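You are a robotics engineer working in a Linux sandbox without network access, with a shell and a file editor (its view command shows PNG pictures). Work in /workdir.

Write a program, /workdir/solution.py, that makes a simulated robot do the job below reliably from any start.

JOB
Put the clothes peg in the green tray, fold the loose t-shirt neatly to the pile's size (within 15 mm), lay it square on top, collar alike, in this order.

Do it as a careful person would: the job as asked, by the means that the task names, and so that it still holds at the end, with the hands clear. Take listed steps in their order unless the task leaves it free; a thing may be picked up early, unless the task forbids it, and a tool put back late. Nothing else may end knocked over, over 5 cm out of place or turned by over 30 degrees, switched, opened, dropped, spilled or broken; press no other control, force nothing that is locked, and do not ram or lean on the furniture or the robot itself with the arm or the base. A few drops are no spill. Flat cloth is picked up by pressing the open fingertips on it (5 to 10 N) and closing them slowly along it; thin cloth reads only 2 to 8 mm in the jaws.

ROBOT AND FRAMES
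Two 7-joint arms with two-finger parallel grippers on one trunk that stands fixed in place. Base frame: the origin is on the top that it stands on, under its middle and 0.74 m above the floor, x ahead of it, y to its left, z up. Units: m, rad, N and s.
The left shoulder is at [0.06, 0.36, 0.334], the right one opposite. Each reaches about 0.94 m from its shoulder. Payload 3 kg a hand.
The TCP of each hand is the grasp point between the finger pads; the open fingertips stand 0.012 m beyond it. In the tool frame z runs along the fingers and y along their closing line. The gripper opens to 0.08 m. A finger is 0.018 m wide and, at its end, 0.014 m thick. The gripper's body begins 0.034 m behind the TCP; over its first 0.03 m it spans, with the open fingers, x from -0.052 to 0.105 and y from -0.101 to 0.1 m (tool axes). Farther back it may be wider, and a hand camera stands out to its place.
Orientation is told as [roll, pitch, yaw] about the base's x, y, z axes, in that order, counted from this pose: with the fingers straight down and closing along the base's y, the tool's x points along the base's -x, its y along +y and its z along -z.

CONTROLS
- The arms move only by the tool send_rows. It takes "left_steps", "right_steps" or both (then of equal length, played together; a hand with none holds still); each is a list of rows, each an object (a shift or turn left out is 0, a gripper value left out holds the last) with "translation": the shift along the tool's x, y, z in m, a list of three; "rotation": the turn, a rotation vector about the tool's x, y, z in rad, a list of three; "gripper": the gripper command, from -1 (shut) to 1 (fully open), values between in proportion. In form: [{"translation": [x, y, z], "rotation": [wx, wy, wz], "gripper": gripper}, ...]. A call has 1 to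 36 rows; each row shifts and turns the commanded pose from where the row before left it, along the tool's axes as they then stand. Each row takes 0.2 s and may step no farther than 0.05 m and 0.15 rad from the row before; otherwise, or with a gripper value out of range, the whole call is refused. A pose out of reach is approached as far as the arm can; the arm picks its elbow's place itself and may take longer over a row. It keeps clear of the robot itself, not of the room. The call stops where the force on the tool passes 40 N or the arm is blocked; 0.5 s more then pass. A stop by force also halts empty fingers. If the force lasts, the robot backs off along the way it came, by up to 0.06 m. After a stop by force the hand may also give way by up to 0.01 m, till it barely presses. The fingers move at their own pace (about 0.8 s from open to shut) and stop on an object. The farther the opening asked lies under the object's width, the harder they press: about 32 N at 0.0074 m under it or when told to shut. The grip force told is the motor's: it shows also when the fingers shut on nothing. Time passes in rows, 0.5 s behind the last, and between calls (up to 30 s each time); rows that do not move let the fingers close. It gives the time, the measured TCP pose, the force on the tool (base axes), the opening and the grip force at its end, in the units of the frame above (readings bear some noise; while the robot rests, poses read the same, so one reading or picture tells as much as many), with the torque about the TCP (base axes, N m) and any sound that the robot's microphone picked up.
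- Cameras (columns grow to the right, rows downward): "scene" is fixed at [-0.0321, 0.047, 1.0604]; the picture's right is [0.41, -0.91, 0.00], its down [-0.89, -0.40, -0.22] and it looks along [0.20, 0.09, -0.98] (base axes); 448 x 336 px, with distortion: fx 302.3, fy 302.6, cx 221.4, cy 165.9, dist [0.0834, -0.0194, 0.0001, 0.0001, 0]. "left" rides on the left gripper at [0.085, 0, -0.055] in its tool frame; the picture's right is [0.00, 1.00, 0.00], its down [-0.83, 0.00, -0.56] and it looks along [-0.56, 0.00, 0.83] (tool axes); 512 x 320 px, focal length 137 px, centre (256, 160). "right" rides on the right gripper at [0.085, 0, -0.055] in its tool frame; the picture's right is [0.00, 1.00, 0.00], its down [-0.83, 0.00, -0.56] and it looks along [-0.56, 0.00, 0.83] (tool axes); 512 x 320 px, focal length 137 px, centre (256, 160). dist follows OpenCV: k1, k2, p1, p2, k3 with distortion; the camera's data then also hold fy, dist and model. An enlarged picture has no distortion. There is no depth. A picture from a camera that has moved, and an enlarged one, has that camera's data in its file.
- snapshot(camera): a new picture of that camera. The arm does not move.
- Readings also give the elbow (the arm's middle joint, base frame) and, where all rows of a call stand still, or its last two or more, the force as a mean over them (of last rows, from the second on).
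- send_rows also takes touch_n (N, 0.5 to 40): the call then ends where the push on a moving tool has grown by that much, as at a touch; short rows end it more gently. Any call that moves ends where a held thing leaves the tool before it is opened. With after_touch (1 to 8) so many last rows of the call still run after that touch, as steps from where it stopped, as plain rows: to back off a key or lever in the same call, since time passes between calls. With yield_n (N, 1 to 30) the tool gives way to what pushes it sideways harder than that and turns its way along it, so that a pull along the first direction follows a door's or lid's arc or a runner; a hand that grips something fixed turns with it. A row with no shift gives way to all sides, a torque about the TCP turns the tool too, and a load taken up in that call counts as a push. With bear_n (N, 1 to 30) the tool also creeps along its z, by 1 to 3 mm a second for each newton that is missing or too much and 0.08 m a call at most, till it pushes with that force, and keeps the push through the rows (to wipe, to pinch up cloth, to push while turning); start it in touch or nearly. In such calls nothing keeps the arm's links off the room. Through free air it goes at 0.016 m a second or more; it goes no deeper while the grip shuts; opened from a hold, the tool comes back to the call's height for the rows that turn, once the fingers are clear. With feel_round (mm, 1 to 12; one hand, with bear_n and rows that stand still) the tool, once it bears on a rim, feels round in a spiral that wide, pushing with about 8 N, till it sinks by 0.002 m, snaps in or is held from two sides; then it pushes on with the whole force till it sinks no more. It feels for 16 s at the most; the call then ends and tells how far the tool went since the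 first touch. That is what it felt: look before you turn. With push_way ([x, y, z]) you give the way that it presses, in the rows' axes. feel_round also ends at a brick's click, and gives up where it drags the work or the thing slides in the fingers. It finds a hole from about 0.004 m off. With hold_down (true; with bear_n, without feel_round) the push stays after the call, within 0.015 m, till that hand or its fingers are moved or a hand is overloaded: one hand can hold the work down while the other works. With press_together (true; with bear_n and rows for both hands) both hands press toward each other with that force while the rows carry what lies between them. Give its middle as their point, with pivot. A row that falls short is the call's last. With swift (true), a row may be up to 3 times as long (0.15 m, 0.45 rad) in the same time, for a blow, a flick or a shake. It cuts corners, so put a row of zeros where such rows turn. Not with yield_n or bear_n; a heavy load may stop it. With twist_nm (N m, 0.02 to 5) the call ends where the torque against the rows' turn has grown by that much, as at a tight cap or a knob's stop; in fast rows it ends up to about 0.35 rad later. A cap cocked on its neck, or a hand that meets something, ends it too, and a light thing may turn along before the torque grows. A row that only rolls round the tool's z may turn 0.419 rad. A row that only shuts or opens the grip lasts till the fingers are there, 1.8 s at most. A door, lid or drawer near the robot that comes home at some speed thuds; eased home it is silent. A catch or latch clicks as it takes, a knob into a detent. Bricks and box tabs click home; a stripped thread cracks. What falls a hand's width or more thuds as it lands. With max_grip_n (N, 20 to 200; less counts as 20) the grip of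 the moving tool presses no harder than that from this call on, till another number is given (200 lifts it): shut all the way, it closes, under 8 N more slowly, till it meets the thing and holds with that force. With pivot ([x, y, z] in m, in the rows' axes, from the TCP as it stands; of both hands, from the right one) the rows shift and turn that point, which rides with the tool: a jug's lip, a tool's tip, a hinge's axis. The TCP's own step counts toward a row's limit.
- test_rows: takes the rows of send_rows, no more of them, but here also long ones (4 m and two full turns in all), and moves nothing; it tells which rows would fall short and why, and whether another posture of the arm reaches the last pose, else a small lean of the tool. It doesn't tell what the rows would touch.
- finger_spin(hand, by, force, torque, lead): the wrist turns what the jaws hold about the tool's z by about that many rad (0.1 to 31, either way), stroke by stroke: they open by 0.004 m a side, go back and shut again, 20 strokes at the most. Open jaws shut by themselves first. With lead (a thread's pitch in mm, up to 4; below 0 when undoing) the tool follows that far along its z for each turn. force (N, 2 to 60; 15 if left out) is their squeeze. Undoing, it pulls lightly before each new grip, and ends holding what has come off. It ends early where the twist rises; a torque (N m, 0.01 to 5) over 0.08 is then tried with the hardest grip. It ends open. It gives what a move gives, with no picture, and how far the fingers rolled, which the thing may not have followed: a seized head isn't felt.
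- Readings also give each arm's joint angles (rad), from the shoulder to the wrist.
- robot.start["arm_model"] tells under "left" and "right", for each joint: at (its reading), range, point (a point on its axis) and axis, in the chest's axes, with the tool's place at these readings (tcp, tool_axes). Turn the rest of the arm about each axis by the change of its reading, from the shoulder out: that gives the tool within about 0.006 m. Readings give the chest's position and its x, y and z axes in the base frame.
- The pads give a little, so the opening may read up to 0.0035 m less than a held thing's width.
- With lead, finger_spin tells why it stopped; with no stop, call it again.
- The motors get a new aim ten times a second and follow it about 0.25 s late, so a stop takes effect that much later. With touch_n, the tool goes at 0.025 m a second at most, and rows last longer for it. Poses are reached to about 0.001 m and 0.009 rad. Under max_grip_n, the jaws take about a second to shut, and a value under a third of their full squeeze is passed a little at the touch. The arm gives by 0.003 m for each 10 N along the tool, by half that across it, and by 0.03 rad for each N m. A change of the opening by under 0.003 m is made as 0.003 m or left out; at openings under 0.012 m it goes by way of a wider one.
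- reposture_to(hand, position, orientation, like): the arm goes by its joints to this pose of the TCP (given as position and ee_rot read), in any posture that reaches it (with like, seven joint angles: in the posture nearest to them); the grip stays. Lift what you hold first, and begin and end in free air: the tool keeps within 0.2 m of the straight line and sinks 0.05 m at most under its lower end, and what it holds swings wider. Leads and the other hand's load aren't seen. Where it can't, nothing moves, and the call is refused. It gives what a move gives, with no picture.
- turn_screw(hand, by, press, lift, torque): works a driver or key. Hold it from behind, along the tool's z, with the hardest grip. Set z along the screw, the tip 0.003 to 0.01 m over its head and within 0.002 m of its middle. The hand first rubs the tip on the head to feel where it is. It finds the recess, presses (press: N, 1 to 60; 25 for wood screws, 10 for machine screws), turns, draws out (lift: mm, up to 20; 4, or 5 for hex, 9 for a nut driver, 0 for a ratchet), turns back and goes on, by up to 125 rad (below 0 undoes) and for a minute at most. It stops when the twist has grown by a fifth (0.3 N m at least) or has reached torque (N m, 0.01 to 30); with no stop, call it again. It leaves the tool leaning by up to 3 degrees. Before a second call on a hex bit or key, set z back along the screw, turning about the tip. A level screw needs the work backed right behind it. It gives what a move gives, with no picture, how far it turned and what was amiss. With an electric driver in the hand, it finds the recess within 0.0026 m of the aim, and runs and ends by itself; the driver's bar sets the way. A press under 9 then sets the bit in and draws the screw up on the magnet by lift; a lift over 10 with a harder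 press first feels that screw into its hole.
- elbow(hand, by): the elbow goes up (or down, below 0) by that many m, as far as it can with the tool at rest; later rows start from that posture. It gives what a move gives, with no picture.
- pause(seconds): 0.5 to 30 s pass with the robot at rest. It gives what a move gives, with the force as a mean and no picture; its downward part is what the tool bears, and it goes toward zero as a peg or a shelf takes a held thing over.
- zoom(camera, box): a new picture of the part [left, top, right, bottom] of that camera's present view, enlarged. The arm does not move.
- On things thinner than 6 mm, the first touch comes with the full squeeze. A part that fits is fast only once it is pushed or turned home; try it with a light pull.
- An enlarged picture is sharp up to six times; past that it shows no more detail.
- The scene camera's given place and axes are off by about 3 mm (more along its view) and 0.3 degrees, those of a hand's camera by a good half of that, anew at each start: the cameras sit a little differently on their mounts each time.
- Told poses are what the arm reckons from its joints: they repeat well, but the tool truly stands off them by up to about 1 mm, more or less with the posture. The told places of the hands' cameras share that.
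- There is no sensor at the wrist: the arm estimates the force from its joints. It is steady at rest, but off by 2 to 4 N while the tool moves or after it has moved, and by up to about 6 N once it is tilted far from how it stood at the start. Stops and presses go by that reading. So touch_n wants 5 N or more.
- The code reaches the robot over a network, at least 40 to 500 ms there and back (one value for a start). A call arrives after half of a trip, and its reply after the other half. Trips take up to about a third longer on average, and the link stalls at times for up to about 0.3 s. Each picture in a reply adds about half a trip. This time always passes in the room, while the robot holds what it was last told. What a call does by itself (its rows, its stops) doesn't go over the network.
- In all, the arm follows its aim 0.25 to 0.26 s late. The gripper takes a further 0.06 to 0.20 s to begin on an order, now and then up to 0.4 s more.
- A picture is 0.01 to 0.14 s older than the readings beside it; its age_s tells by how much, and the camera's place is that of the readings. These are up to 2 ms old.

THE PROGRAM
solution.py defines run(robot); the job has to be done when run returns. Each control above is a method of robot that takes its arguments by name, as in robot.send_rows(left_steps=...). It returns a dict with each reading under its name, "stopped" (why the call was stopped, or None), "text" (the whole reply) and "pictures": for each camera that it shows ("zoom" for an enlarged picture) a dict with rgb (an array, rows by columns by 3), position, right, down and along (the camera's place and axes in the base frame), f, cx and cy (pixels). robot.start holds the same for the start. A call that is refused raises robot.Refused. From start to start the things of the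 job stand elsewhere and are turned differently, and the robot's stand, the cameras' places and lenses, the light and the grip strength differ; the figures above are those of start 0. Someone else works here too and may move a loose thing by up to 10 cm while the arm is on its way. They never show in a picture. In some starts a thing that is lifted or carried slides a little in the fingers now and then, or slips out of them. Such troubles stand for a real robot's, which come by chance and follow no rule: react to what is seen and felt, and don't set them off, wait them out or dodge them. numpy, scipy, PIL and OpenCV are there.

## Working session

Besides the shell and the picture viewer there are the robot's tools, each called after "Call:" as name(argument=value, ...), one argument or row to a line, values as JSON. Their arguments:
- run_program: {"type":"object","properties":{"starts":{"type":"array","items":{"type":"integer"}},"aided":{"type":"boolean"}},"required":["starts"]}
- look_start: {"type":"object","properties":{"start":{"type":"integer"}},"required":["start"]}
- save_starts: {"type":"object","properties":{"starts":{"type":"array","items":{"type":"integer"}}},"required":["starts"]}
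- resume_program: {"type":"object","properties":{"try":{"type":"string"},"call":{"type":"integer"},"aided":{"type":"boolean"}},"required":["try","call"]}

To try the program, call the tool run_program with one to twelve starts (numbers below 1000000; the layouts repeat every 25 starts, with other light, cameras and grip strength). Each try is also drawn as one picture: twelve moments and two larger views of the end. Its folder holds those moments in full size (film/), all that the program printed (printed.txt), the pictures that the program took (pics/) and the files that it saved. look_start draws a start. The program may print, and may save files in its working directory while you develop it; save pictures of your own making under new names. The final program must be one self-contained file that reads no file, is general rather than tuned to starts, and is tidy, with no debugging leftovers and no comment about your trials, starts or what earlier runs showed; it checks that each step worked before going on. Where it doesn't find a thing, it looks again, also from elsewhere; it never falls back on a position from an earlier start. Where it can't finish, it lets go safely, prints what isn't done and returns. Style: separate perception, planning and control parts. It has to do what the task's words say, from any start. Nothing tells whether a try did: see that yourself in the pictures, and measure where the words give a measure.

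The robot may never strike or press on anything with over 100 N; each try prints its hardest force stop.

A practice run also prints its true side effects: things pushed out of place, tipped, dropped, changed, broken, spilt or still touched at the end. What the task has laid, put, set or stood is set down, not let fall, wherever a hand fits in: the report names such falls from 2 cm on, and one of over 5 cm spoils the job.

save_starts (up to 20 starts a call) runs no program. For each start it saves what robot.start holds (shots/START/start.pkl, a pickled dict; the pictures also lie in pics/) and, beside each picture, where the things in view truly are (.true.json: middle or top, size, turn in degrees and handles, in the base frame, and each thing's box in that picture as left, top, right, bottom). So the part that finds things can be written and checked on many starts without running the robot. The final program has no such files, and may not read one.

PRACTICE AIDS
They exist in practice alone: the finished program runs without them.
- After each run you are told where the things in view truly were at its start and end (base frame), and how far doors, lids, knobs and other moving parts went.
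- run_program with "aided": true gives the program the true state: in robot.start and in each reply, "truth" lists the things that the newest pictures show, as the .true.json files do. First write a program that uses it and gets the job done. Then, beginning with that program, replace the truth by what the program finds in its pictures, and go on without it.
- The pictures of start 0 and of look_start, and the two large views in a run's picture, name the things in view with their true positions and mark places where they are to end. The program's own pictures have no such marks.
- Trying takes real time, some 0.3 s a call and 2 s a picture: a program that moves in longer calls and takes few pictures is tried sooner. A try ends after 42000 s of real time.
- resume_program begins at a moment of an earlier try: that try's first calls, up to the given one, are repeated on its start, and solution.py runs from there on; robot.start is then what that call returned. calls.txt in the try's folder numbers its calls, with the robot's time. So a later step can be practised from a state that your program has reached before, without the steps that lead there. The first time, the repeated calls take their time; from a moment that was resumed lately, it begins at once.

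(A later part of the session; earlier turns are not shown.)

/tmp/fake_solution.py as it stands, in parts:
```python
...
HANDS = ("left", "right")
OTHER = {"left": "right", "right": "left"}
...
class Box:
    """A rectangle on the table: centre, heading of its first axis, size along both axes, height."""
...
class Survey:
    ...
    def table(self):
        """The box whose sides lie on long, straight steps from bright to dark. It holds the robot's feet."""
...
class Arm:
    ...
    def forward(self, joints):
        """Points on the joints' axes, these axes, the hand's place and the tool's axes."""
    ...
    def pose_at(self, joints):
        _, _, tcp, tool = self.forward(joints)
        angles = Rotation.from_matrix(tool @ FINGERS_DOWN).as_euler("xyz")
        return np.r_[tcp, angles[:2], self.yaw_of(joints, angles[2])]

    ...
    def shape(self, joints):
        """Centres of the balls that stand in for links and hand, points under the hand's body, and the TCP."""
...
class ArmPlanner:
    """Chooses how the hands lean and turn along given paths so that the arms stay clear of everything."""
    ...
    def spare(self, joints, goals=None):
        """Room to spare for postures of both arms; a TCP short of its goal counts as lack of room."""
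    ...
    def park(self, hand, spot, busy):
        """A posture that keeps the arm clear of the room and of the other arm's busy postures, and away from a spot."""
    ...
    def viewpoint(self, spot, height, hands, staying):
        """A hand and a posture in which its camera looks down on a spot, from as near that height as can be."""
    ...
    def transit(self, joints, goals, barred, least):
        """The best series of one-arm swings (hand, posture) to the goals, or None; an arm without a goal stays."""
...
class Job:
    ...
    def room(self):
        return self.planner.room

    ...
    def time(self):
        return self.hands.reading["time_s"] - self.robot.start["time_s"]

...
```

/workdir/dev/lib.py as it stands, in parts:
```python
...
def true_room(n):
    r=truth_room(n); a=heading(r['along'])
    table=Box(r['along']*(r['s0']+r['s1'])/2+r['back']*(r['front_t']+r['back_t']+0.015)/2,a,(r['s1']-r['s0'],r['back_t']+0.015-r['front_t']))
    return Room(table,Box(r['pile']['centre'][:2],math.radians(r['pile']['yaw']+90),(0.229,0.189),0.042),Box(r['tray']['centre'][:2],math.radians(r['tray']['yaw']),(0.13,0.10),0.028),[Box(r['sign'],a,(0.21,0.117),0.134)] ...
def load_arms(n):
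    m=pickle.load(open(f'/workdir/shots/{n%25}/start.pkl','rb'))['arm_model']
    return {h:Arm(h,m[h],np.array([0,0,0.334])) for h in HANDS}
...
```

View /workdir/runs/071_start543/film.png

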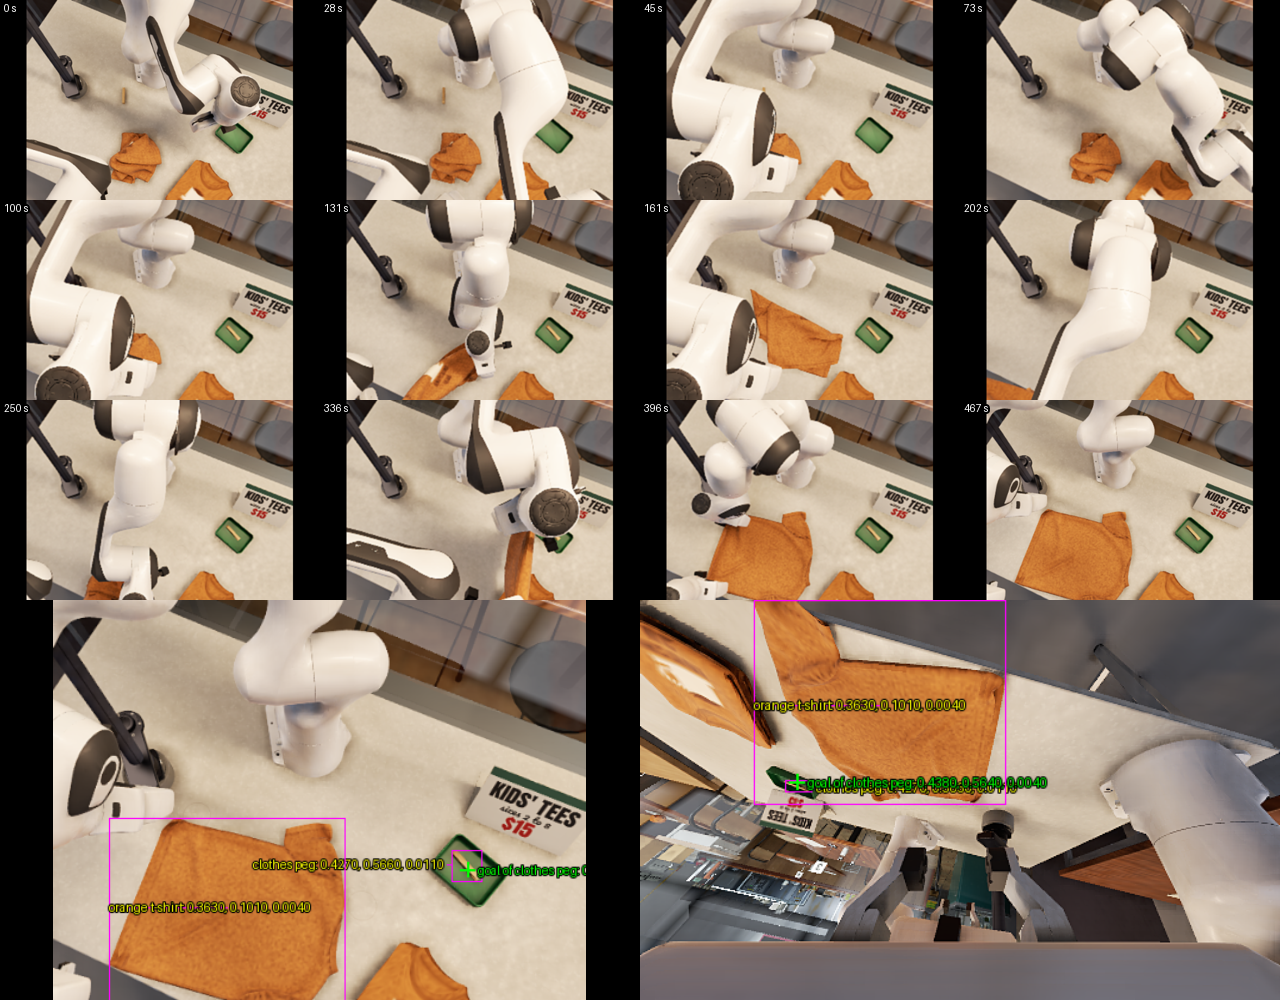

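```bash
cd /workdir/dev; export OMP_NUM_THREADS=1; cat t10.py; cat mk.sh; sed -n '/^def why/,/^def _r/p' hooks.py; ls ../runs/071_start548/pics | grep -E '^3.*json'; cat ../runs/071_start548/pics/381_right.json; ls ../shots; cat truthroom.py | head -30; grep -n "class Room" -A45 ../src/*.py | cut -d- -f3- | head -70
```

```text
def run(robot):
    job=Job(LogRobot(robot)); STATE['job']=job
    room=job.planner.room=Room(Box([0.2807,0.2921],0.7854,[1.45,0.77]),Box([0.608,0.354],2.0595,[0.229,0.189],0.042),Box([0.393,0.509],0.6981,[0.13,0.1],0.028),[Box([0.362,0.727],0.7854,[0.21,0.117],0.134)])
    room.pile=Box([0.4269,0.2056],-2.0836,[0.229,0.189],0.042); job.work_spot=job.shirt_spot=np.array([0.343,0.157]); job.load=LOAD_HEIGHT; job.tray_home=room.tray
    print('off',any(job.attempt(job.take_off_pile,k) for k in range(8)),job.time)
    c=job.see_shirt(0.26); print(brief(c),'gap to pile',room.pile.gap(c.outline).min(),brief(room.pile),'park',brief(parking_place(room,c.outline)))
    print('pushed',job.attempt(job.slide_pile,*[way(job.planner,room.pile_home,(0.024,0.24),c.outline) for way in (Pushing,Dragging)]),job.time)
cd /workdir; cat src/[1-7]0_*.py dev/hooks.py $1 > solution.py
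def why(s,joints,route):
    sp=s.rehearse(joints,{h:cut(p[None],steps_needed(route.values(),0.07,0.35)) for h,p in route.items()})[0]
    names=['wall','foot','pole','obase','base','low','under','limit','rim']
    for t,n in zip(s.room.things(),['pile','tray']+['sign']*9): names+=[n]*(1+(t.height>0.08))
    names=[h[0]+'.'+n for h in [h for h in joints if h not in route]+list(route) if h in route for n in names+['reach']]+['arms']
    at=np.cumsum(steps_needed(route.values(),0.07,0.35))
    return ' '.join(f'{names[i]}@{np.searchsorted(at,sp[:,i].argmin())+1}/{len(at)}:{sp[:,i].min():.3f}' for i in np.argsort(sp.min(0))[:2] if sp[:,i].min()<0.008)
def _r(s,joints,*a,**k):
302_right.json
303_zoom.json
324_right.json
325_zoom.json
327_right.json
328_zoom.json
347_left.json
348_zoom.json
364_right.json
365_zoom.json
381_right.json
382_zoom.json
{"position": [0.2604, 0.0997, 0.3931], "right": [-0.914, 0.4057, 0.0019], "down": [0.3822, 0.8595, 0.3392], "along": [0.136, 0.3108, -0.9407], "f": 137.0, "cx": 256.0, "cy": 160.0, "age_s": 0.017}0
1
10
11
12
13
14
15
16
17
18
19
2
20
21
22
23
24
3
4
5
6
7
8
9
import json, numpy as np
def truth_room(s):
    t=json.load(open(f'/workdir/shots/{s%25}/pics/000_scene.true.json'))['things']
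    for c in ('left','right'):
        t+=json.load(open(f'/workdir/shots/{s%25}/pics/000_{c}.true.json'))['things']
    g=lambda n:[x for x in t if x['name']==n and 'centre' in x]
    pile=max(g('folded orange t-shirt'),key=lambda x:x['centre'][2])
    if s%25==5: sign=dict(centre=[-0.015,0.63,0],yaw=90)
    elif s%25==15: sign=None
    else: sign=g('price sign')[0]
    if sign is None: sign=g('price sign')[0] if g('price sign') else dict(centre=[0.833,-0.326,0],yaw=-45)
    a=np.radians(sign['yaw']); along=np.array([np.cos(a),np.sin(a)]); back=np.array([-along[1],along[0]])
    c=np.array(sign['centre'][:2])
    return dict(along=along,back=back,front_t=c@back-0.635,back_t=c@back+0.12,s0=c@along+0.36-1.45,s1=c@along+0.36,
        sign=c,pile=pile,tray=g('green tray')[0],peg=g('clothes peg')[0],heap=g('orange t-shirt')[0])
if __name__=='__main__':
    for s in range(25):
        r=truth_room(s); f=lambda x:np.round([np.array(x['centre'][:2])@r['along'],np.array(x['centre'][:2])@r['back']],2)
        print(s,r['along'].round(2),'front %.3f back %.3f'%(r['front_t'],r['back_t']),'pile',f(r['pile']),round(r['pile']['yaw']-np.degrees(np.arctan2(*r['along'][::-1]))),'tray',f(r['tray']),'heap',f(r['heap']))
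../src/50_plan.py:31:class Room:
    """The table and what stands on it. The wall runs behind the long edge that is farther from the pile."""

    def __init__(self, table, pile, tray, others):
        if table.size[1] > table.size[0]:
            table = Box(table.centre, table.angle + math.pi / 2, table.size[::-1])
        if table.local(pile.centre)[1] > 0:
            table = Box(table.centre, table.angle + math.pi, table.size)
        self.table, self.pile, self.pile_home, self.tray, self.others = table, pile, pile, tray, others

    def things(self):
        return [self.pile, self.tray, *self.others]

    @contextlib.contextmanager
    def without(self, name):
        """For the time being, the pile or the tray is no obstacle to the hands."""
        thing = getattr(self, name)
        setattr(self, name, Box(thing.centre, thing.angle, thing.size, -1.0))
        try:
            yield
        finally:
            setattr(self, name, thing)

    def level(self, point):
        return max([thing.height for thing in self.things() if thing.gap(point) < 0.02], default=0.0)

    def wall_gap(self, points):
        """Distance from the wall, which is set back a little over the table's length."""
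        local = self.table.local(points)
        inside = self.table.size[0] / 2 - 0.03 - np.abs(local[..., 0])
        before = self.table.size[1] / 2 - 0.015 - local[..., 1]
        jamb = np.hypot(np.maximum(inside, 0), np.maximum(before, 0)) + np.minimum(np.maximum(inside, before), 0)
        return np.minimum(before + 0.095, jamb)

    def fixed_gap(self, points):
        """Distance from everything on the table but the pile."""
        gaps = [dist(points, base) - BASE_RADIUS for base in SHOULDER.values()]
        gaps.append(dist(points, POST_FOOT) - POST_RADIUS)
        return np.min(gaps + [thing.gap(points) for thing in [self.tray, *self.others]], 0)

    def ease(self, hand, points):
        """A rule of thumb for how far (m) points lie inside the area in which a hand can pinch."""
        reach = dist(points, SHOULDER[hand])
        return np.min([reach - 0.2, 0.8 - reach, dist(points, SHOULDER[OTHER[hand]]) - 0.2,
                       dist(points, POST_FOOT) - 0.125, self.wall_gap(points) - 0.11, points[..., 0] - 0.04,
                       *[thing.gap(points) - 0.08 for thing in self.others]], 0)
```

```bash
cd /workdir/dev; export OMP_NUM_THREADS=1; cat > g1.py <<'E'
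from lib import *
n=548; room=true_room(n); P=ArmPlanner(load_arms(n),room)
print(room.table.centre,room.table.angle,room.pile.centre,room.tray.centre,room.others[0].centre)
spot=np.array([0.29,0.17])
def goal(spot,r):
    h,q=P.viewpoint(spot,min(0.03+1.45*r,0.48),HANDS,{}); return {OTHER[h]:P.park(OTHER[h],spot,q[None]),h:q}
for s0 in [(0.29,0.17),(0.3,0.2),(0.28,0.15),(0.26,0.13)]:
  a=goal(np.array(s0),0.2)
  for s1 in [(0.26,0.13),(0.27,0.15),(0.25,0.12)]:
    b=goal(np.array(s1),0.26); t=time.time()
    r=P.transit(a,b,[],-0.02)
    print(s0,s1,None if r is None else len(r),round(time.time()-t,1))
    if r is None or s1==(0.26,0.13):
        for h in HANDS: print('  ',h,a[h],P.arms[h].pose_at(a[h]),'->',b[h],P.arms[h].pose_at(b[h]))
        print('  ',P.spare(a).min(),P.spare(b).min())
r=true_room(543)
for b in [r.table,r.pile,r.tray,*r.others]: print('Box(%s,%.4f,%s,%.3f)'%(list(map(float,b.centre.round(4))),b.angle,list(map(float,b.size.round(3))),b.height))
E
python g1.py
```

```text
[ 0.292 -0.139] -0.7853981633974483 [ 0.318 -0.427] [ 0.518 -0.311] [ 0.727 -0.22 ]
(0.29, 0.17) (0.26, 0.13) 1 0.0
   left [ 0.69  -0.47  -0.     2.539  0.     1.322 -0.   ] [ 0.321  0.145  0.32   0.     0.25  -0.69 ] -> [ 0.855 -0.498 -0.     2.336  0.     1.553 -0.   ] [ 0.286  0.1    0.407 -0.     0.25  -0.855]
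   right [-0.2   -0.348 -0.     2.528  0.     0.961 -0.   ] [ 0.472 -0.443  0.3    0.     0.    -0.2  ] -> [-0.2   -0.348 -0.     2.528  0.     0.961 -0.   ] [ 0.472 -0.443  0.3    0.     0.    -0.2  ]
   0.08217849354710927 0.0728645374074372
(0.29, 0.17) (0.27, 0.15) 1 0.0
(0.29, 0.17) (0.25, 0.12) 1 0.0
(0.3, 0.2) (0.26, 0.13) 1 0.0
   left [ 0.588 -0.503 -0.     2.565  0.     1.329 -0.   ] [ 0.333  0.178  0.32   0.     0.25  -0.588] -> [ 0.855 -0.498 -0.     2.336  0.     1.553 -0.   ] [ 0.286  0.1    0.407 -0.     0.25  -0.855]
   right [-0.2   -0.348 -0.     2.528  0.     0.961 -0.   ] [ 0.472 -0.443  0.3    0.     0.    -0.2  ] -> [-0.2   -0.348 -0.     2.528  0.     0.961 -0.   ] [ 0.472 -0.443  0.3    0.     0.    -0.2  ]
   0.07438872641739844 0.0728645374074372
(0.3, 0.2) (0.27, 0.15) 1 0.0
(0.3, 0.2) (0.25, 0.12) 1 0.0
(0.28, 0.15) (0.26, 0.13) 1 0.0
   left [ 0.762 -0.45  -0.     2.523  0.     1.319 -0.   ] [ 0.309  0.122  0.32  -0.     0.25  -0.762] -> [ 0.855 -0.498 -0.     2.336  0.     1.553 -0.   ] [ 0.286  0.1    0.407 -0.     0.25  -0.855]
   right [-0.2   -0.348 -0.     2.528  0.     0.961 -0.   ] [ 0.472 -0.443  0.3    0.     0.    -0.2  ] -> [-0.2   -0.348 -0.     2.528  0.     0.961 -0.   ] [ 0.472 -0.443  0.3    0.     0.    -0.2  ]
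   0.08443796426918274 0.0728645374074372
(0.28, 0.15) (0.27, 0.15) 1 0.0
(0.28, 0.15) (0.25, 0.12) 1 0.0
(0.26, 0.13) (0.26, 0.13) 1 0.0
   left [ 0.855 -0.448 -0.     2.521  0.     1.319 -0.   ] [ 0.286  0.1    0.32  -0.     0.25  -0.855] -> [ 0.855 -0.498 -0.     2.336  0.     1.553 -0.   ] [ 0.286  0.1    0.407 -0.     0.25  -0.855]
   right [-0.2   -0.348 -0.     2.528  0.     0.961 -0.   ] [ 0.472 -0.443  0.3    0.     0.    -0.2  ] -> [-0.2   -0.348 -0.     2.528  0.     0.961 -0.   ] [ 0.472 -0.443  0.3    0.     0.    -0.2  ]
   0.08441165913897075 0.0728645374074372
(0.26, 0.13) (0.27, 0.15) 1 0.0
(0.26, 0.13) (0.25, 0.12) 1 0.0
Box([0.2807, 0.2921],0.7854,[1.45, 0.77],0.000)
Box([0.594, 0.336],2.0071,[0.229, 0.189],0.042)
Box([0.438, 0.564],0.4712,[0.13, 0.1],0.028)
Box([0.362, 0.727],0.7854,[0.21, 0.117],0.134)
```

View /workdir/runs/071_start548/film.png

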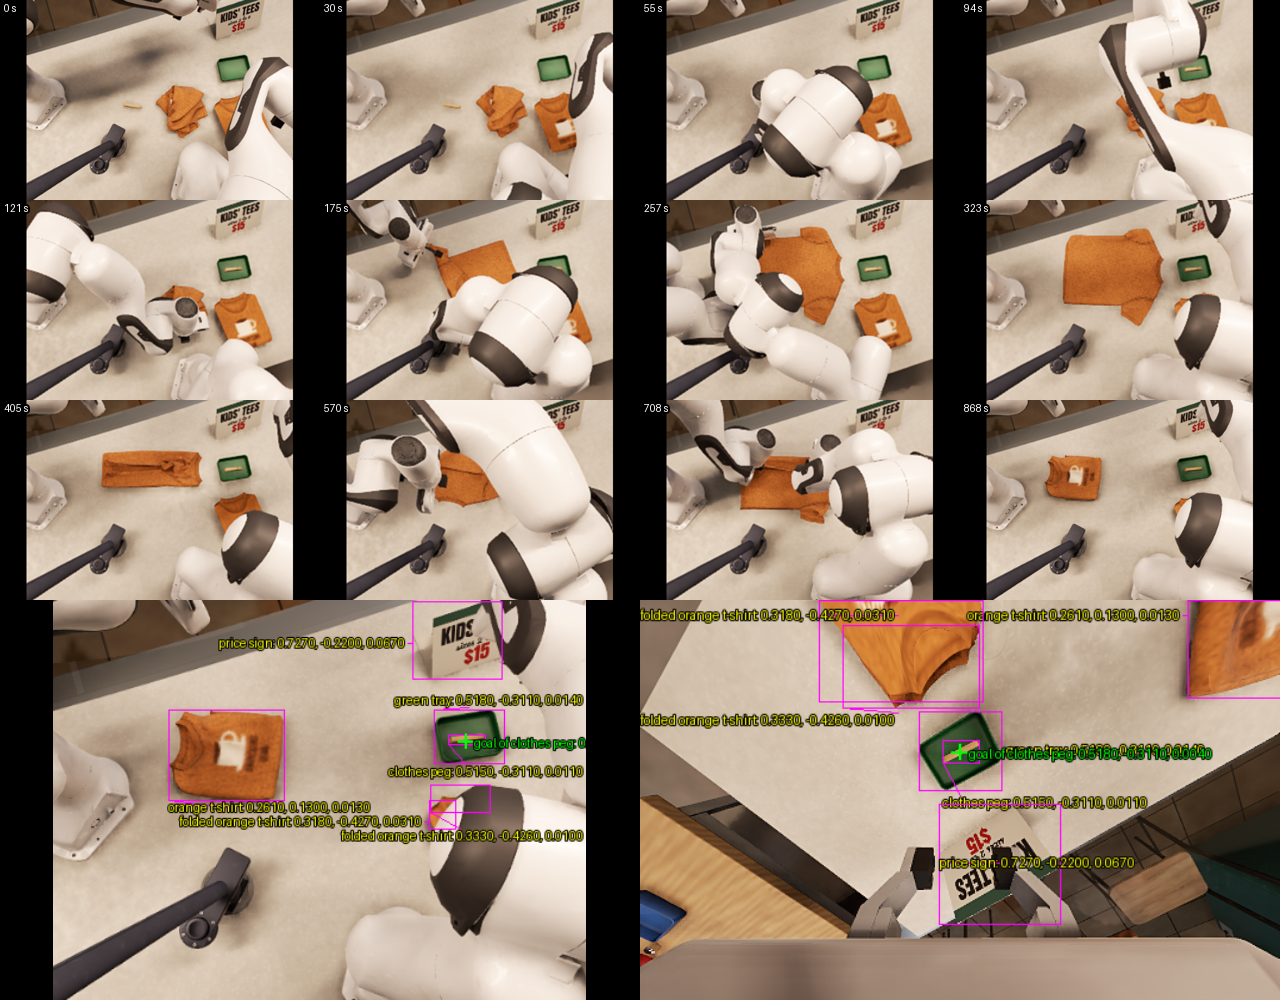

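```bash
cd /workdir/dev; export OMP_NUM_THREADS=1; cat > g2.py <<'E'
from lib import *
n=548; room=true_room(n); P=ArmPlanner(load_arms(n),room)
def goal(spot,r,hs=HANDS):
    h,q=P.viewpoint(spot,min(0.03+1.45*r,0.48),hs,{}); return {OTHER[h]:P.park(OTHER[h],spot,q[None]),h:q}
names=['wall','foot','pole','obase','base','low','under','limit','rim','pile','tray','sign','sign','reach','arms']
for s0 in [(0.25,0.13),(0.26,0.13),(0.24,0.15)]:
  a=goal(np.array(s0),0.2,['right'])
  for s1,hs in itertools.product([(0.26,0.13),(0.25,0.14)],(['left'],['right'])):
    b=goal(np.array(s1),0.26,hs); t=time.time()
    r=P.transit(a,b,[],-0.02)
    print(s0,s1,hs,None if r is None else len(r),round(time.time()-t,1))
    if r is None:
        for h in HANDS: print('  ',h,a[h],P.arms[h].pose_at(a[h]),'->',b[h],P.arms[h].pose_at(b[h]))
        print('  ',P.spare(a).min(),P.spare(b).min())
        for h in HANDS:
            tr=np.linspace(a[h],b[h],21); sp=P.spare({h:tr},{h:P.arms[h].forward(tr)[2]}).min(0); print('   ',h,[(names[i],round(sp[i],3)) for i in np.argsort(sp)[:2]])
E
python g2.py
```

```text
(0.25, 0.13) (0.26, 0.13) ['left'] 3 0.0
(0.25, 0.13) (0.26, 0.13) ['right'] None 0.4
   left [ 0.6   -0.526 -0.     1.894  0.     1.774 -0.   ] [ 0.357  0.157  0.6   -0.    -0.    -0.6  ] -> [-2.2   -0.348 -0.     2.528  0.     0.961 -0.   ] [-0.187  0.7    0.3    0.     0.     2.2  ]
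   right [ 1.201  0.223  0.     1.77  -0.     1.399 -0.   ] [0.264 0.167 0.32  0.    0.25  1.201] -> [ 1.183  0.206  0.     1.57  -0.     1.615 -0.   ] [ 0.275  0.167  0.407 -0.     0.25   1.183]
   0.026446403873150823 -0.027228896336127056
    left [('wall', np.float64(-0.233)), ('reach', np.float64(0.06))]
    right [('reach', np.float64(0.06)), ('obase', np.float64(0.085))]
(0.25, 0.13) (0.25, 0.14) ['left'] 3 0.0
(0.25, 0.13) (0.25, 0.14) ['right'] None 0.3
   left [ 0.6   -0.526 -0.     1.894  0.     1.774 -0.   ] [ 0.357  0.157  0.6   -0.    -0.    -0.6  ] -> [-2.2   -0.348 -0.     2.528  0.     0.961 -0.   ] [-0.187  0.7    0.3    0.     0.     2.2  ]
   right [ 1.201  0.223  0.     1.77  -0.     1.399 -0.   ] [0.264 0.167 0.32  0.    0.25  1.201] -> [ 1.208  0.225  0.     1.543 -0.     1.623 -0.   ] [ 0.264  0.177  0.407 -0.     0.25   1.208]
   0.026446403873150823 -0.027228896336127056
    left [('wall', np.float64(-0.233)), ('reach', np.float64(0.06))]
    right [('reach', np.float64(0.06)), ('obase', np.float64(0.085))]
(0.26, 0.13) (0.26, 0.13) ['left'] 3 0.0
(0.26, 0.13) (0.26, 0.13) ['right'] None 0.3
   left [ 0.6   -0.526 -0.     1.894  0.     1.774 -0.   ] [ 0.357  0.157  0.6   -0.    -0.    -0.6  ] -> [-2.2   -0.348 -0.     2.528  0.     0.961 -0.   ] [-0.187  0.7    0.3    0.     0.     2.2  ]
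   right [ 1.183  0.234  0.     1.754 -0.     1.403 -0.   ] [0.275 0.167 0.32  0.    0.25  1.183] -> [ 1.183  0.206  0.     1.57  -0.     1.615 -0.   ] [ 0.275  0.167  0.407 -0.     0.25   1.183]
   0.019726473055999463 -0.027228896336127056
    left [('wall', np.float64(-0.233)), ('reach', np.float64(0.06))]
    right [('reach', np.float64(0.06)), ('obase', np.float64(0.093))]
(0.26, 0.13) (0.25, 0.14) ['left'] 3 0.0
(0.26, 0.13) (0.25, 0.14) ['right'] None 0.3
   left [ 0.6   -0.526 -0.     1.894  0.     1.774 -0.   ] [ 0.357  0.157  0.6   -0.    -0.    -0.6  ] -> [-2.2   -0.348 -0.     2.528  0.     0.961 -0.   ] [-0.187  0.7    0.3    0.     0.     2.2  ]
   right [ 1.183  0.234  0.     1.754 -0.     1.403 -0.   ] [0.275 0.167 0.32  0.    0.25  1.183] -> [ 1.208  0.225  0.     1.543 -0.     1.623 -0.   ] [ 0.264  0.177  0.407 -0.     0.25   1.208]
   0.019726473055999463 -0.027228896336127056
    left [('wall', np.float64(-0.233)), ('reach', np.float64(0.06))]
    right [('reach', np.float64(0.06)), ('obase', np.float64(0.093))]
(0.24, 0.15) (0.26, 0.13) ['left'] 2 0.0
(0.24, 0.15) (0.26, 0.13) ['right'] None 0.2
   left [ 0.4   -0.526 -0.     1.894  0.     1.774 -0.   ] [ 0.392  0.22   0.6   -0.    -0.    -0.4  ] -> [-2.2   -0.348 -0.     2.528  0.     0.961 -0.   ] [-0.187  0.7    0.3    0.     0.     2.2  ]
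   right [ 1.182  0.24  -0.022  1.751  0.11   1.38   0.395] [0.27  0.177 0.32  0.    0.25  0.732] -> [ 1.183  0.206  0.     1.57  -0.     1.615 -0.   ] [ 0.275  0.167  0.407 -0.     0.25   1.183]
   0.010951992451642165 -0.027228896336127056
    left [('wall', np.float64(-0.23)), ('reach', np.float64(0.06))]
    right [('reach', np.float64(0.06)), ('obase', np.float64(0.09))]
(0.24, 0.15) (0.25, 0.14) ['left'] 2 0.0
(0.24, 0.15) (0.25, 0.14) ['right'] None 0.2
   left [ 0.4   -0.526 -0.     1.894  0.     1.774 -0.   ] [ 0.392  0.22   0.6   -0.    -0.    -0.4  ] -> [-2.2   -0.348 -0.     2.528  0.     0.961 -0.   ] [-0.187  0.7    0.3    0.     0.     2.2  ]
   right [ 1.182  0.24  -0.022  1.751  0.11   1.38   0.395] [0.27  0.177 0.32  0.    0.25  0.732] -> [ 1.208  0.225  0.     1.543 -0.     1.623 -0.   ] [ 0.264  0.177  0.407 -0.     0.25   1.208]
   0.010951992451642165 -0.027228896336127056
    left [('wall', np.float64(-0.23)), ('reach', np.float64(0.06))]
    right [('reach', np.float64(0.06)), ('obase', np.float64(0.09))]
```

```bash
cd /workdir/runs/071_start543; python -c "
import cv2,numpy as np
a=[cv2.resize(cv2.imread('film/'+f),None,fx=1.5,fy=1.5) for f in ['10_396s.png','11_467s.png']]; print(a[0].shape); cv2.imwrite('/tmp/t.png',np.hstack(a) if a[0].shape[1]<900 else np.vstack(a))"; awk '{print $4}' calls.txt | sed -n '160,227p' | uniq -c; sed -n 180,198p calls.txt | tr '\n' ';'; cat ../../shots/18/pics/000_scene.json
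```

```text
(600, 960, 3)
      2 reposture_to
      5 send_rows
      1 pause
     60 send_rows
180 412.2 s send_rows;181 412.9 s send_rows;182 414.5 s send_rows;183 415.3 s send_rows;184 416.9 s send_rows;185 417.7 s send_rows;186 419.3 s send_rows;187 420.1 s send_rows;188 421.7 s send_rows;189 422.5 s send_rows;190 424.2 s send_rows;191 424.9 s send_rows;192 426.6 s send_rows;193 427.4 s send_rows;194 429.0 s send_rows;195 429.8 s send_rows;196 431.4 s send_rows;197 432.1 s send_rows;198 433.7 s send_rows;{"position": [0.6305, 0.2251, 1.0735], "right": [0.226, 0.9741, 0.0], "down": [0.8914, -0.2068, -0.4034], "along": [-0.393, 0.0912, -0.915], "f": 449.1, "cx": 221.4, "cy": 165.9, "fy": 449.5, "dist": [0.0834, -0.0194, 0.0001, 0.0001, 0], "model": "radial", "age_s": 0.045}
```

View /tmp/t.png

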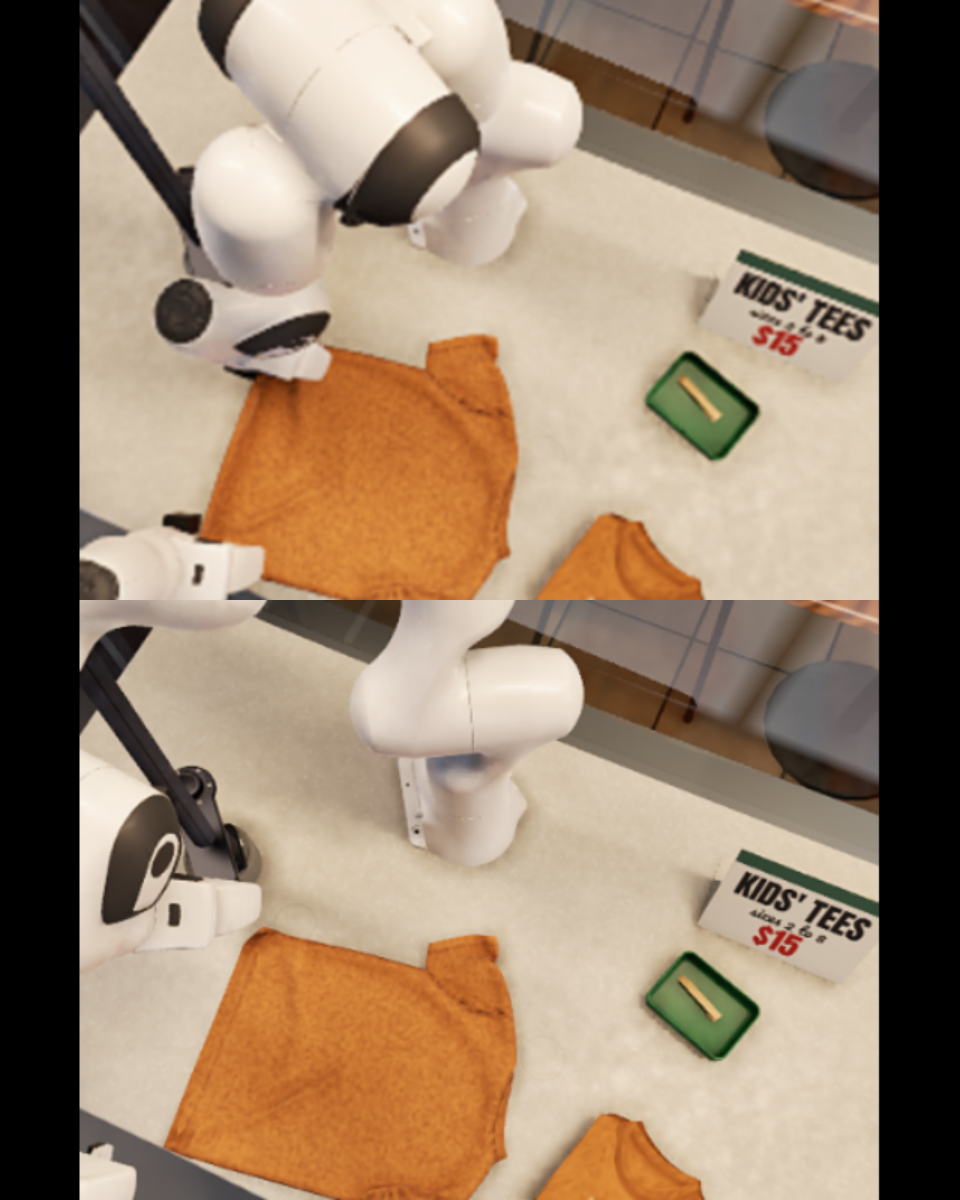

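```bash
cd /workdir/dev; cat fake.py | cut -c1-220; grep -n "class Workplace" -A75 ../src/50_plan.py | cut -d- -f2-
```

```text
import os,sys,pickle,glob,traceback
sys.path.insert(0,'/workdir/dev')
start=int(sys.argv[1]); flip=len(sys.argv)>2
os.makedirs(f'/tmp/fake/999_start{start}',exist_ok=True); os.chdir(f'/tmp/fake/999_start{start}')
exec(open('/tmp/fake_solution.py').read())
from util import loadpic
from truthroom import truth_room
S=pickle.load(open(f'/workdir/shots/{start%25}/start.pkl','rb')); TR=truth_room(start)
arms={h:Arm(h,S['arm_model'][h],np.array([0,0,0.334])) for h in HANDS}
d=glob.glob(f'/workdir/runs/0[23][90]_start{200+start%25}')
real={f.split('/')[-1][:-4]:loadpic(f) for f in sorted(glob.glob(d[0]+'/pics/00*.png'))} if d else {}
queue=[real[k] for k in real if not k.startswith('000')][:6]
OUT=np.array([(0,0.159),(0.25,0.159),(0.25,0.2),(0.33,0.24),(0.385,0.15),(0.43,0.053),(0.422,0)]); OUT=np.r_[OUT,OUT[::-1]*[1,-1]].astype('f4')
M=np.array([(a,b) for a in np.arange(0,0.44,0.004) for b in np.arange(-0.24,0.241,0.004) if cv2.pointPolygonTest(OUT,(a,b),False)>=0])
class R:
    class Refused(Exception): pass
    def __init__(s):
        s.q={h:np.array(S[h+'_joint angles']) for h in arms}; s.w={h:0.08 for h in arms}; s.held={}; s.trail={}
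        a=heading(TR['along']); s.table=Box(TR['along']*(TR['s0']+TR['s1'])/2+TR['back']*(TR['front_t']+TR['back_t'])/2,a,(TR['s1']-TR['s0'],TR['back_t']-TR['front_t']))
        s.pile=Box(TR['pile']['centre'][:2],math.radians(TR['pile']['yaw']+90),(0.229,0.189),0.042); s.home=s.pile.centre.copy()
        s.tray=Box(TR['tray']['centre'][:2],math.radians(TR['tray']['yaw']),(0.13,0.10),0.028); s.sign=Box(TR['sign'],a,(0.21,0.117),0.134)
        s.peg=Box(TR['peg']['centre'][:2],math.radians(TR['peg']['yaw']),PEG_SIZE,0.014)
        c=np.array(TR['heap']['centre'][:2]); tip=np.array(TR['heap']['own_corners'][3][:2]); s.sign1=(1 if flip else -1)*(1 if s.pile.centre[1]>0 else 1)
        g=dist(M,(0.33,0.24*s.sign1)); rnd=np.random.default_rng(0); u=unit(c-tip)
        s.W=np.where((g<0.08)[:,None],tip+g[:,None]*direction(heading(u)+rnd.uniform(-.7,.7,len(g))),c+0.01*u+0.095*np.sqrt(rnd.random((len(g),1)))*direction(rnd.uniform(0,7,len(g))))
        s.up=False; s.z=0.003; s.start={**S,**s.rep()}
        if real: s.start['pictures']={k:real['000_'+k] for k in ('scene','left','right')}
    def tip(s,h): return arms[h].forward(s.q[h])[2:]
    def tcp(s,h): p,A=s.tip(h); return p-lean_shift(A),A
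    def rep(s):
        r=dict(text='',stopped=None,time_s=0)
        for h in arms:
            p,A=s.tcp(h); r[h+'_position']=p.round(4); r[h+'_ee_rot']=Rotation.from_matrix(A@FINGERS_DOWN).as_euler('xyz').round(3); r[h+'_joint angles']=s.q[h].round(3); r[h+'_force']=[0,0,0]
            r[h+'_gripper_width']=0.006 if h in s.held else s.w[h]; r[h+'_grasp_force']=30*(s.w[h]<0.003)
        return r
    def release(s):
        hs=list(s.held); T={h:np.array(s.trail[h]) for h in hs}; top=max(t[:,2].max() for t in T.values()); t0=T[hs[0]]
        if s.held[hs[0]]=='peg': s.peg=Box(t0[-1,:2],s.tray.angle,PEG_SIZE,0.014)
        elif len(hs)==2:
            a,b=[T[h][-1,:2] for h in hs]; a0,b0=[T[h][0,:2] for h in hs]; e=unit(b-a); n=left_of(e); n=n*np.sign(n@(t0[-5,:2]-a))
            if top>0.28 and t0[-1,2]<0.05:
                ma,mb=[M[s.held[h]] for h in hs]; me=unit(mb-ma); mn=left_of(me); off=(M-ma)@mn; sg=np.sign(off.mean()); off=off*sg
                s.W=(a+b)/2+((M-(ma+mb)/2)@me)[:,None]*e+np.minimum(np.where(off<-0.025,-off,off),dist(t0[t0[:,2]>0.42][-1,:2],a))[:,None]*n; s.up=sg*(left_of(e)@n)<0; s.z=0.003
            elif t0[-1,2]>0.06: e0=unit(b0-a0); q=s.W-(a0+b0)/2; s.W=(a+b)/2+(q@e0)[:,None]*e+(q@left_of(e0)*np.sign((q@left_of(e0)).mean())+0.012)[:,None]*n; s.z=0.06; s.up=True
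            else:
                bend=lambda p,p0:(p+p0)/2+unit(p-p0)*(0.004 if dist(p,p0)<0.11 else 0.006 if dist(p,p0)<0.26 else -0.012); s.up=dist(a,a0)>0.35; m=bend(a,a0); n=left_of(unit(bend(b,b0)-m)); n=n*np.sign(n@(a0-a)); o=(s.W-
        else: s.W=t0[-1,:2]+(M-M.mean(0))*0.45
        s.held={}
    near=1
    def send_rows(s,**k):
        err=np.random.normal()*0.08
        for i in range(len(k.get('left_steps') or k['right_steps'])):
            for h in arms:
                if h+'_steps' not in k: continue
                row=k[h+'_steps'][i]; p0,A=s.tcp(h)
                assert np.linalg.norm(row.get('rotation',[0]))<=0.15 and np.linalg.norm(row.get('translation',[0]))<=0.05*(3 if k.get('swift') else 1)
                B=A@Rotation.from_rotvec(row.get('rotation',[0,0,0])).as_matrix(); p=p0+A@np.array(row.get('translation',[0,0,0]))+lean_shift(B); p0=p0+lean_shift(A); s.q[h]=arms[h].follow(s.q[h],p,B)
                if h in s.held: s.trail[h].append(p)
                loc=s.pile.local(s.W); tn=(A@row.get('rotation',[0,0,0]))[2]
                if p[2]<0.03 and s.w[h]>0.06 and s.pile.gap(p[:2])<0.005 and abs(p[2]-p0[2])<0.002:
                    kk=min(1,(0.005-s.pile.gap(p[:2]))/max(1e-6,0.8*dist(p,p0))); s.pile.centre=p0[:2]+kk*turn_2d(err)@(p-p0)[:2]+turn_2d(0.9*kk*tn)@(s.pile.centre-p0[:2]); s.pile.angle+=0.9*kk*tn
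                if 'bear_n' in k and p[2]<0.03: s.tray.centre=s.tray.centre+(p-p0)[:2]; s.peg.centre=s.peg.centre+(p-p0)[:2]
                elif 'bear_n' in k: s.pile.centre=s.pile.centre+0.85*(p-p0)[:2]; s.pile.angle+=0.7*tn
                if s.z>0.05: s.W=s.pile.world(loc)
                s.near=min(s.near,s.pile.gap(cut(s.tray.corners()[[0,1,2,3,0]],[9]*4)).min())
                if 'gripper' in row:
                    assert -1<=row['gripper']<=1
                    s.w[h]=(row['gripper']+1)*0.04
                    if s.w[h]>0.01 and h in s.held and p[2]<0.12 and dist(p,s.trail[h][0])>0.01: s.release()
                    elif s.w[h]<0.003 and h not in s.held:
                        if s.peg.gap(p[:2])<0.002: s.held[h]='peg'
                        elif dist(s.W,p[:2]).min()<0.012: s.held[h]=int(np.argmin(dist(s.W,p[:2])-0.1*dist(M,(0.22,0))))
                        s.trail[h]=[p]
        if len(s.held)==1:
            (h,i),=s.held.items()
            if i!='peg' and s.trail[h][-1][2]>0.15 and h+'_steps' in k:
                p=s.trail[h][-1]; e=unit(p[:2]-s.trail[h][-3][:2]); g=dist(M,M[i]); L=g.max()
                s.W=p[:2]-np.maximum(g-0.23,0)[:,None]*e+np.minimum(0.06,L-g)[:,None]*np.sin(M[:,:1]*900+M[:,1:]*700)*left_of(e)
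        return s.rep()
    def reposture_to(s,hand,position,orientation,like): s.q[hand]=np.array(like); return s.rep()
    def render(s,camera,box):
        p,A=s.tcp(camera); k=min(512/(box[2]-box[0]),320/(box[3]-box[1]))
        pic=dict(position=p+A@[0.085,0,-0.055],right=A@[0,1,0],down=A@unit([-0.83,0,-0.56]),along=A@unit([-0.56,0,0.83]),f=137*k,cx=(256-box[0])*k,cy=(160-box[1])*k)
        im=np.full((int((box[3]-box[1])*k),int((box[2]-box[0])*k),3),70,'u1'); pic['rgb']=im
        def px(P):
            r=P-pic['position']; z=np.maximum(r@pic['along'],0.02); return np.c_[pic['cx']+pic['f']*(r@pic['right'])/z,pic['cy']+pic['f']*(r@pic['down'])/z].round().astype('i4')
        def prism(c,z0,z1,col): cv2.fillConvexPoly(im,cv2.convexHull(px(np.vstack([np.insert(c,2,z,axis=1) for z in (z0,z1)]))),col)
        yy,xx=np.mgrid[:im.shape[0],:im.shape[1]]; ray=pic['along']+(xx-pic['cx'])[...,None]/pic['f']*pic['right']+(yy-pic['cy'])[...,None]/pic['f']*pic['down']
        im[s.table.gap(pic['position'][:2]+ray[...,:2]*(pic['position'][2]/np.maximum(-ray[...,2],1e-3))[...,None])<0]=190
        prism(s.tray.corners(),0.02,0.028,(50,110,60)); 
        if 'peg' not in s.held.values(): prism(s.peg.corners(),0.004,0.014,(190,150,110))
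        prism(s.pile.world(np.array([(-.114,.094),(.09,.094),(.114,.05),(.114,-.05),(.09,-.094),(-.114,-.094)])),0.015,0.025,(200,100,40))
        rad=max(1,int(round(0.003*pic['f']/pic['position'][2])))
        for q in px(np.insert(s.W,2,s.z,axis=1)): cv2.circle(im,tuple(map(int,q)),rad,(200,100,40),-1)
        if s.up:
            for q in px(np.insert(s.W[dist(M,(0.28,0))<0.03],2,s.z,axis=1)): cv2.circle(im,tuple(map(int,q)),rad+1,(230,230,230),-1)
        return pic
    def pause(s,seconds): return s.rep()
    def snapshot(s,camera): return dict(text='',pictures={camera:queue.pop(0) if queue else s.render(camera,[0,0,512,320])})
    def zoom(s,camera,box):
        pic=s.render(camera,box); cv2.imwrite(f'{STATE["n"]+1:03d}.png',pic['rgb'][:,:,::-1]); return dict(text='',pictures={'zoom':pic})
r=R(); Survey.other_things=lambda *a:[r.sign]
if not real: Survey.table=lambda *a:r.table
run(r)
b=box_around(r.W,r.pile.angle); print(start,'calls',STATE['n'],'cpu %.0f'%time.process_time(),'pile off %.3f'%dist(r.pile.centre,r.home),round(math.degrees(wrap(r.pile.angle-math.radians(TR['pile']['yaw']+90)))),'tray %.
410:class Workplace:
    """Frames in which the shirt can be worked on with the pile where it is, each with the left hand's side."""

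    START, LANDING, WHOLE = slice(5), slice(-6, None), slice(None)

    def __init__(self, planner):
        self.planner, self.room = planner, planner.room

    def rehearsed(self, places, steps_at):
        """The best of some places in which the arms have room for all steps; a step is a choice of moves and a part."""
        options = [(margin, frame, side) for side in (1, -1) for frame, margin in places(self.room, side).best(9)]
        rated = []
        for margin, frame, side in sorted(options, key=lambda option: -option[0]):
            least = margin + 0.015
            for moves, part in steps_at(frame, side):
                least = min(least, self.planner.spare_for(moves, part)) if least > -0.03 else least
            rated.append((least, frame, side))
            if sum(option[0] > 0.006 for option in rated) == 2:
                break
        rated.sort(key=lambda option: -min(option[0], 0.006))
        return [option[1:] for option in rated[:3] if option[0] >= min(rated[0][0] - 0.002, 0.005)]

    def folding(self):
        def steps_at(frame, side):
            flat, strip = ideal_shape(frame), ideal_shape(frame, 0.09)
            package = Shape(strip.outline, frame.world([0.19, 0]), frame.angle + math.pi)
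            return [(cross_fold_moves(strip, 0.233)[2:], self.WHOLE),
                    ([hem_move(*hem_corners(frame, side), direction(frame.angle), frame, side)], self.LANDING),
                    (stack_moves(package, stacking_place(package, self.room.pile)), self.WHOLE),
                    *[(side_fold_moves(self.room, flat, sign, (sign * 0.09,) * 2), self.WHOLE) for sign in (1, -1)]]

        return self.rehearsed(flat_places, steps_at)

    def swapping(self):
        def steps_at(frame, side):
            inward = direction(frame.angle)
            return [([hem_move(*hem_corners(frame, -side), inward, *self.folding[0])], self.WHOLE),
                    ([hem_move(*hem_corners(frame, side), inward, frame, side, RUMPLED_LENGTH)], self.LANDING)]

        return self.rehearsed(swap_places, steps_at)

    def spreading(self):
        def steps_at(frame, side):
            grips = {hand: path[0] for hand, path in paths_of([bar_in(frame, 0.2, side * 0.2, PINCH_HEIGHT)]).items()}
            return [([spread_move(grips, SPREAD_SPAN, frame, side)], self.LANDING),
                    ([hem_move(*hem_corners(frame, side), direction(frame.angle), frame, side)], self.START)]

        return self.rehearsed(spread_places, steps_at)

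    def hardship(self, grips, frame, side):
        """A rule of thumb for how hard it is to carry a hem from two grips, the left one first, into a frame."""
        turn = bar(*hem_corners(frame, side), 0)[3] - bar(*grips, 0)[3]
        return abs(turn) - 40 * min(self.room.pair_ease(*grips), 0)

    def laying_holds(self, hem, face_up):
        """For each folding place, the grips by which a hem has to be taken for the shirt to land there face down."""
        return [(hem[::-side if face_up else side], frame, side) for frame, side in self.folding]

    def turning_moves(self, hem, face_up):
        """Moves that put the hem down on its way to a folding place, for the hands to take it anew; the easiest first.

        Each is given with where the hem then lies and whether the face is then up."""
        options = []
        for grab, (frame, side) in itertools.product((1, -1), 2 * (self.swapping + self.spreading)):
            after = hem_corners(frame, 1), face_up == (grab == side)
            onward = min(self.hardship(*hold) for hold in self.laying_holds(*after))
            move = hem_move(*hem[::grab], unit(left_of(hem[1] - hem[0])), frame, side, RUMPLED_LENGTH)
            options.append((max(self.hardship(hem[::grab], frame, side), onward) + 0.5 * onward, move, after))
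        return {move: after for _, move, after in sorted(options, key=lambda option: option[0])}


def handover_place(room, cloth):
    """A free spot on the table that both hands reach, as a box without size."""
```

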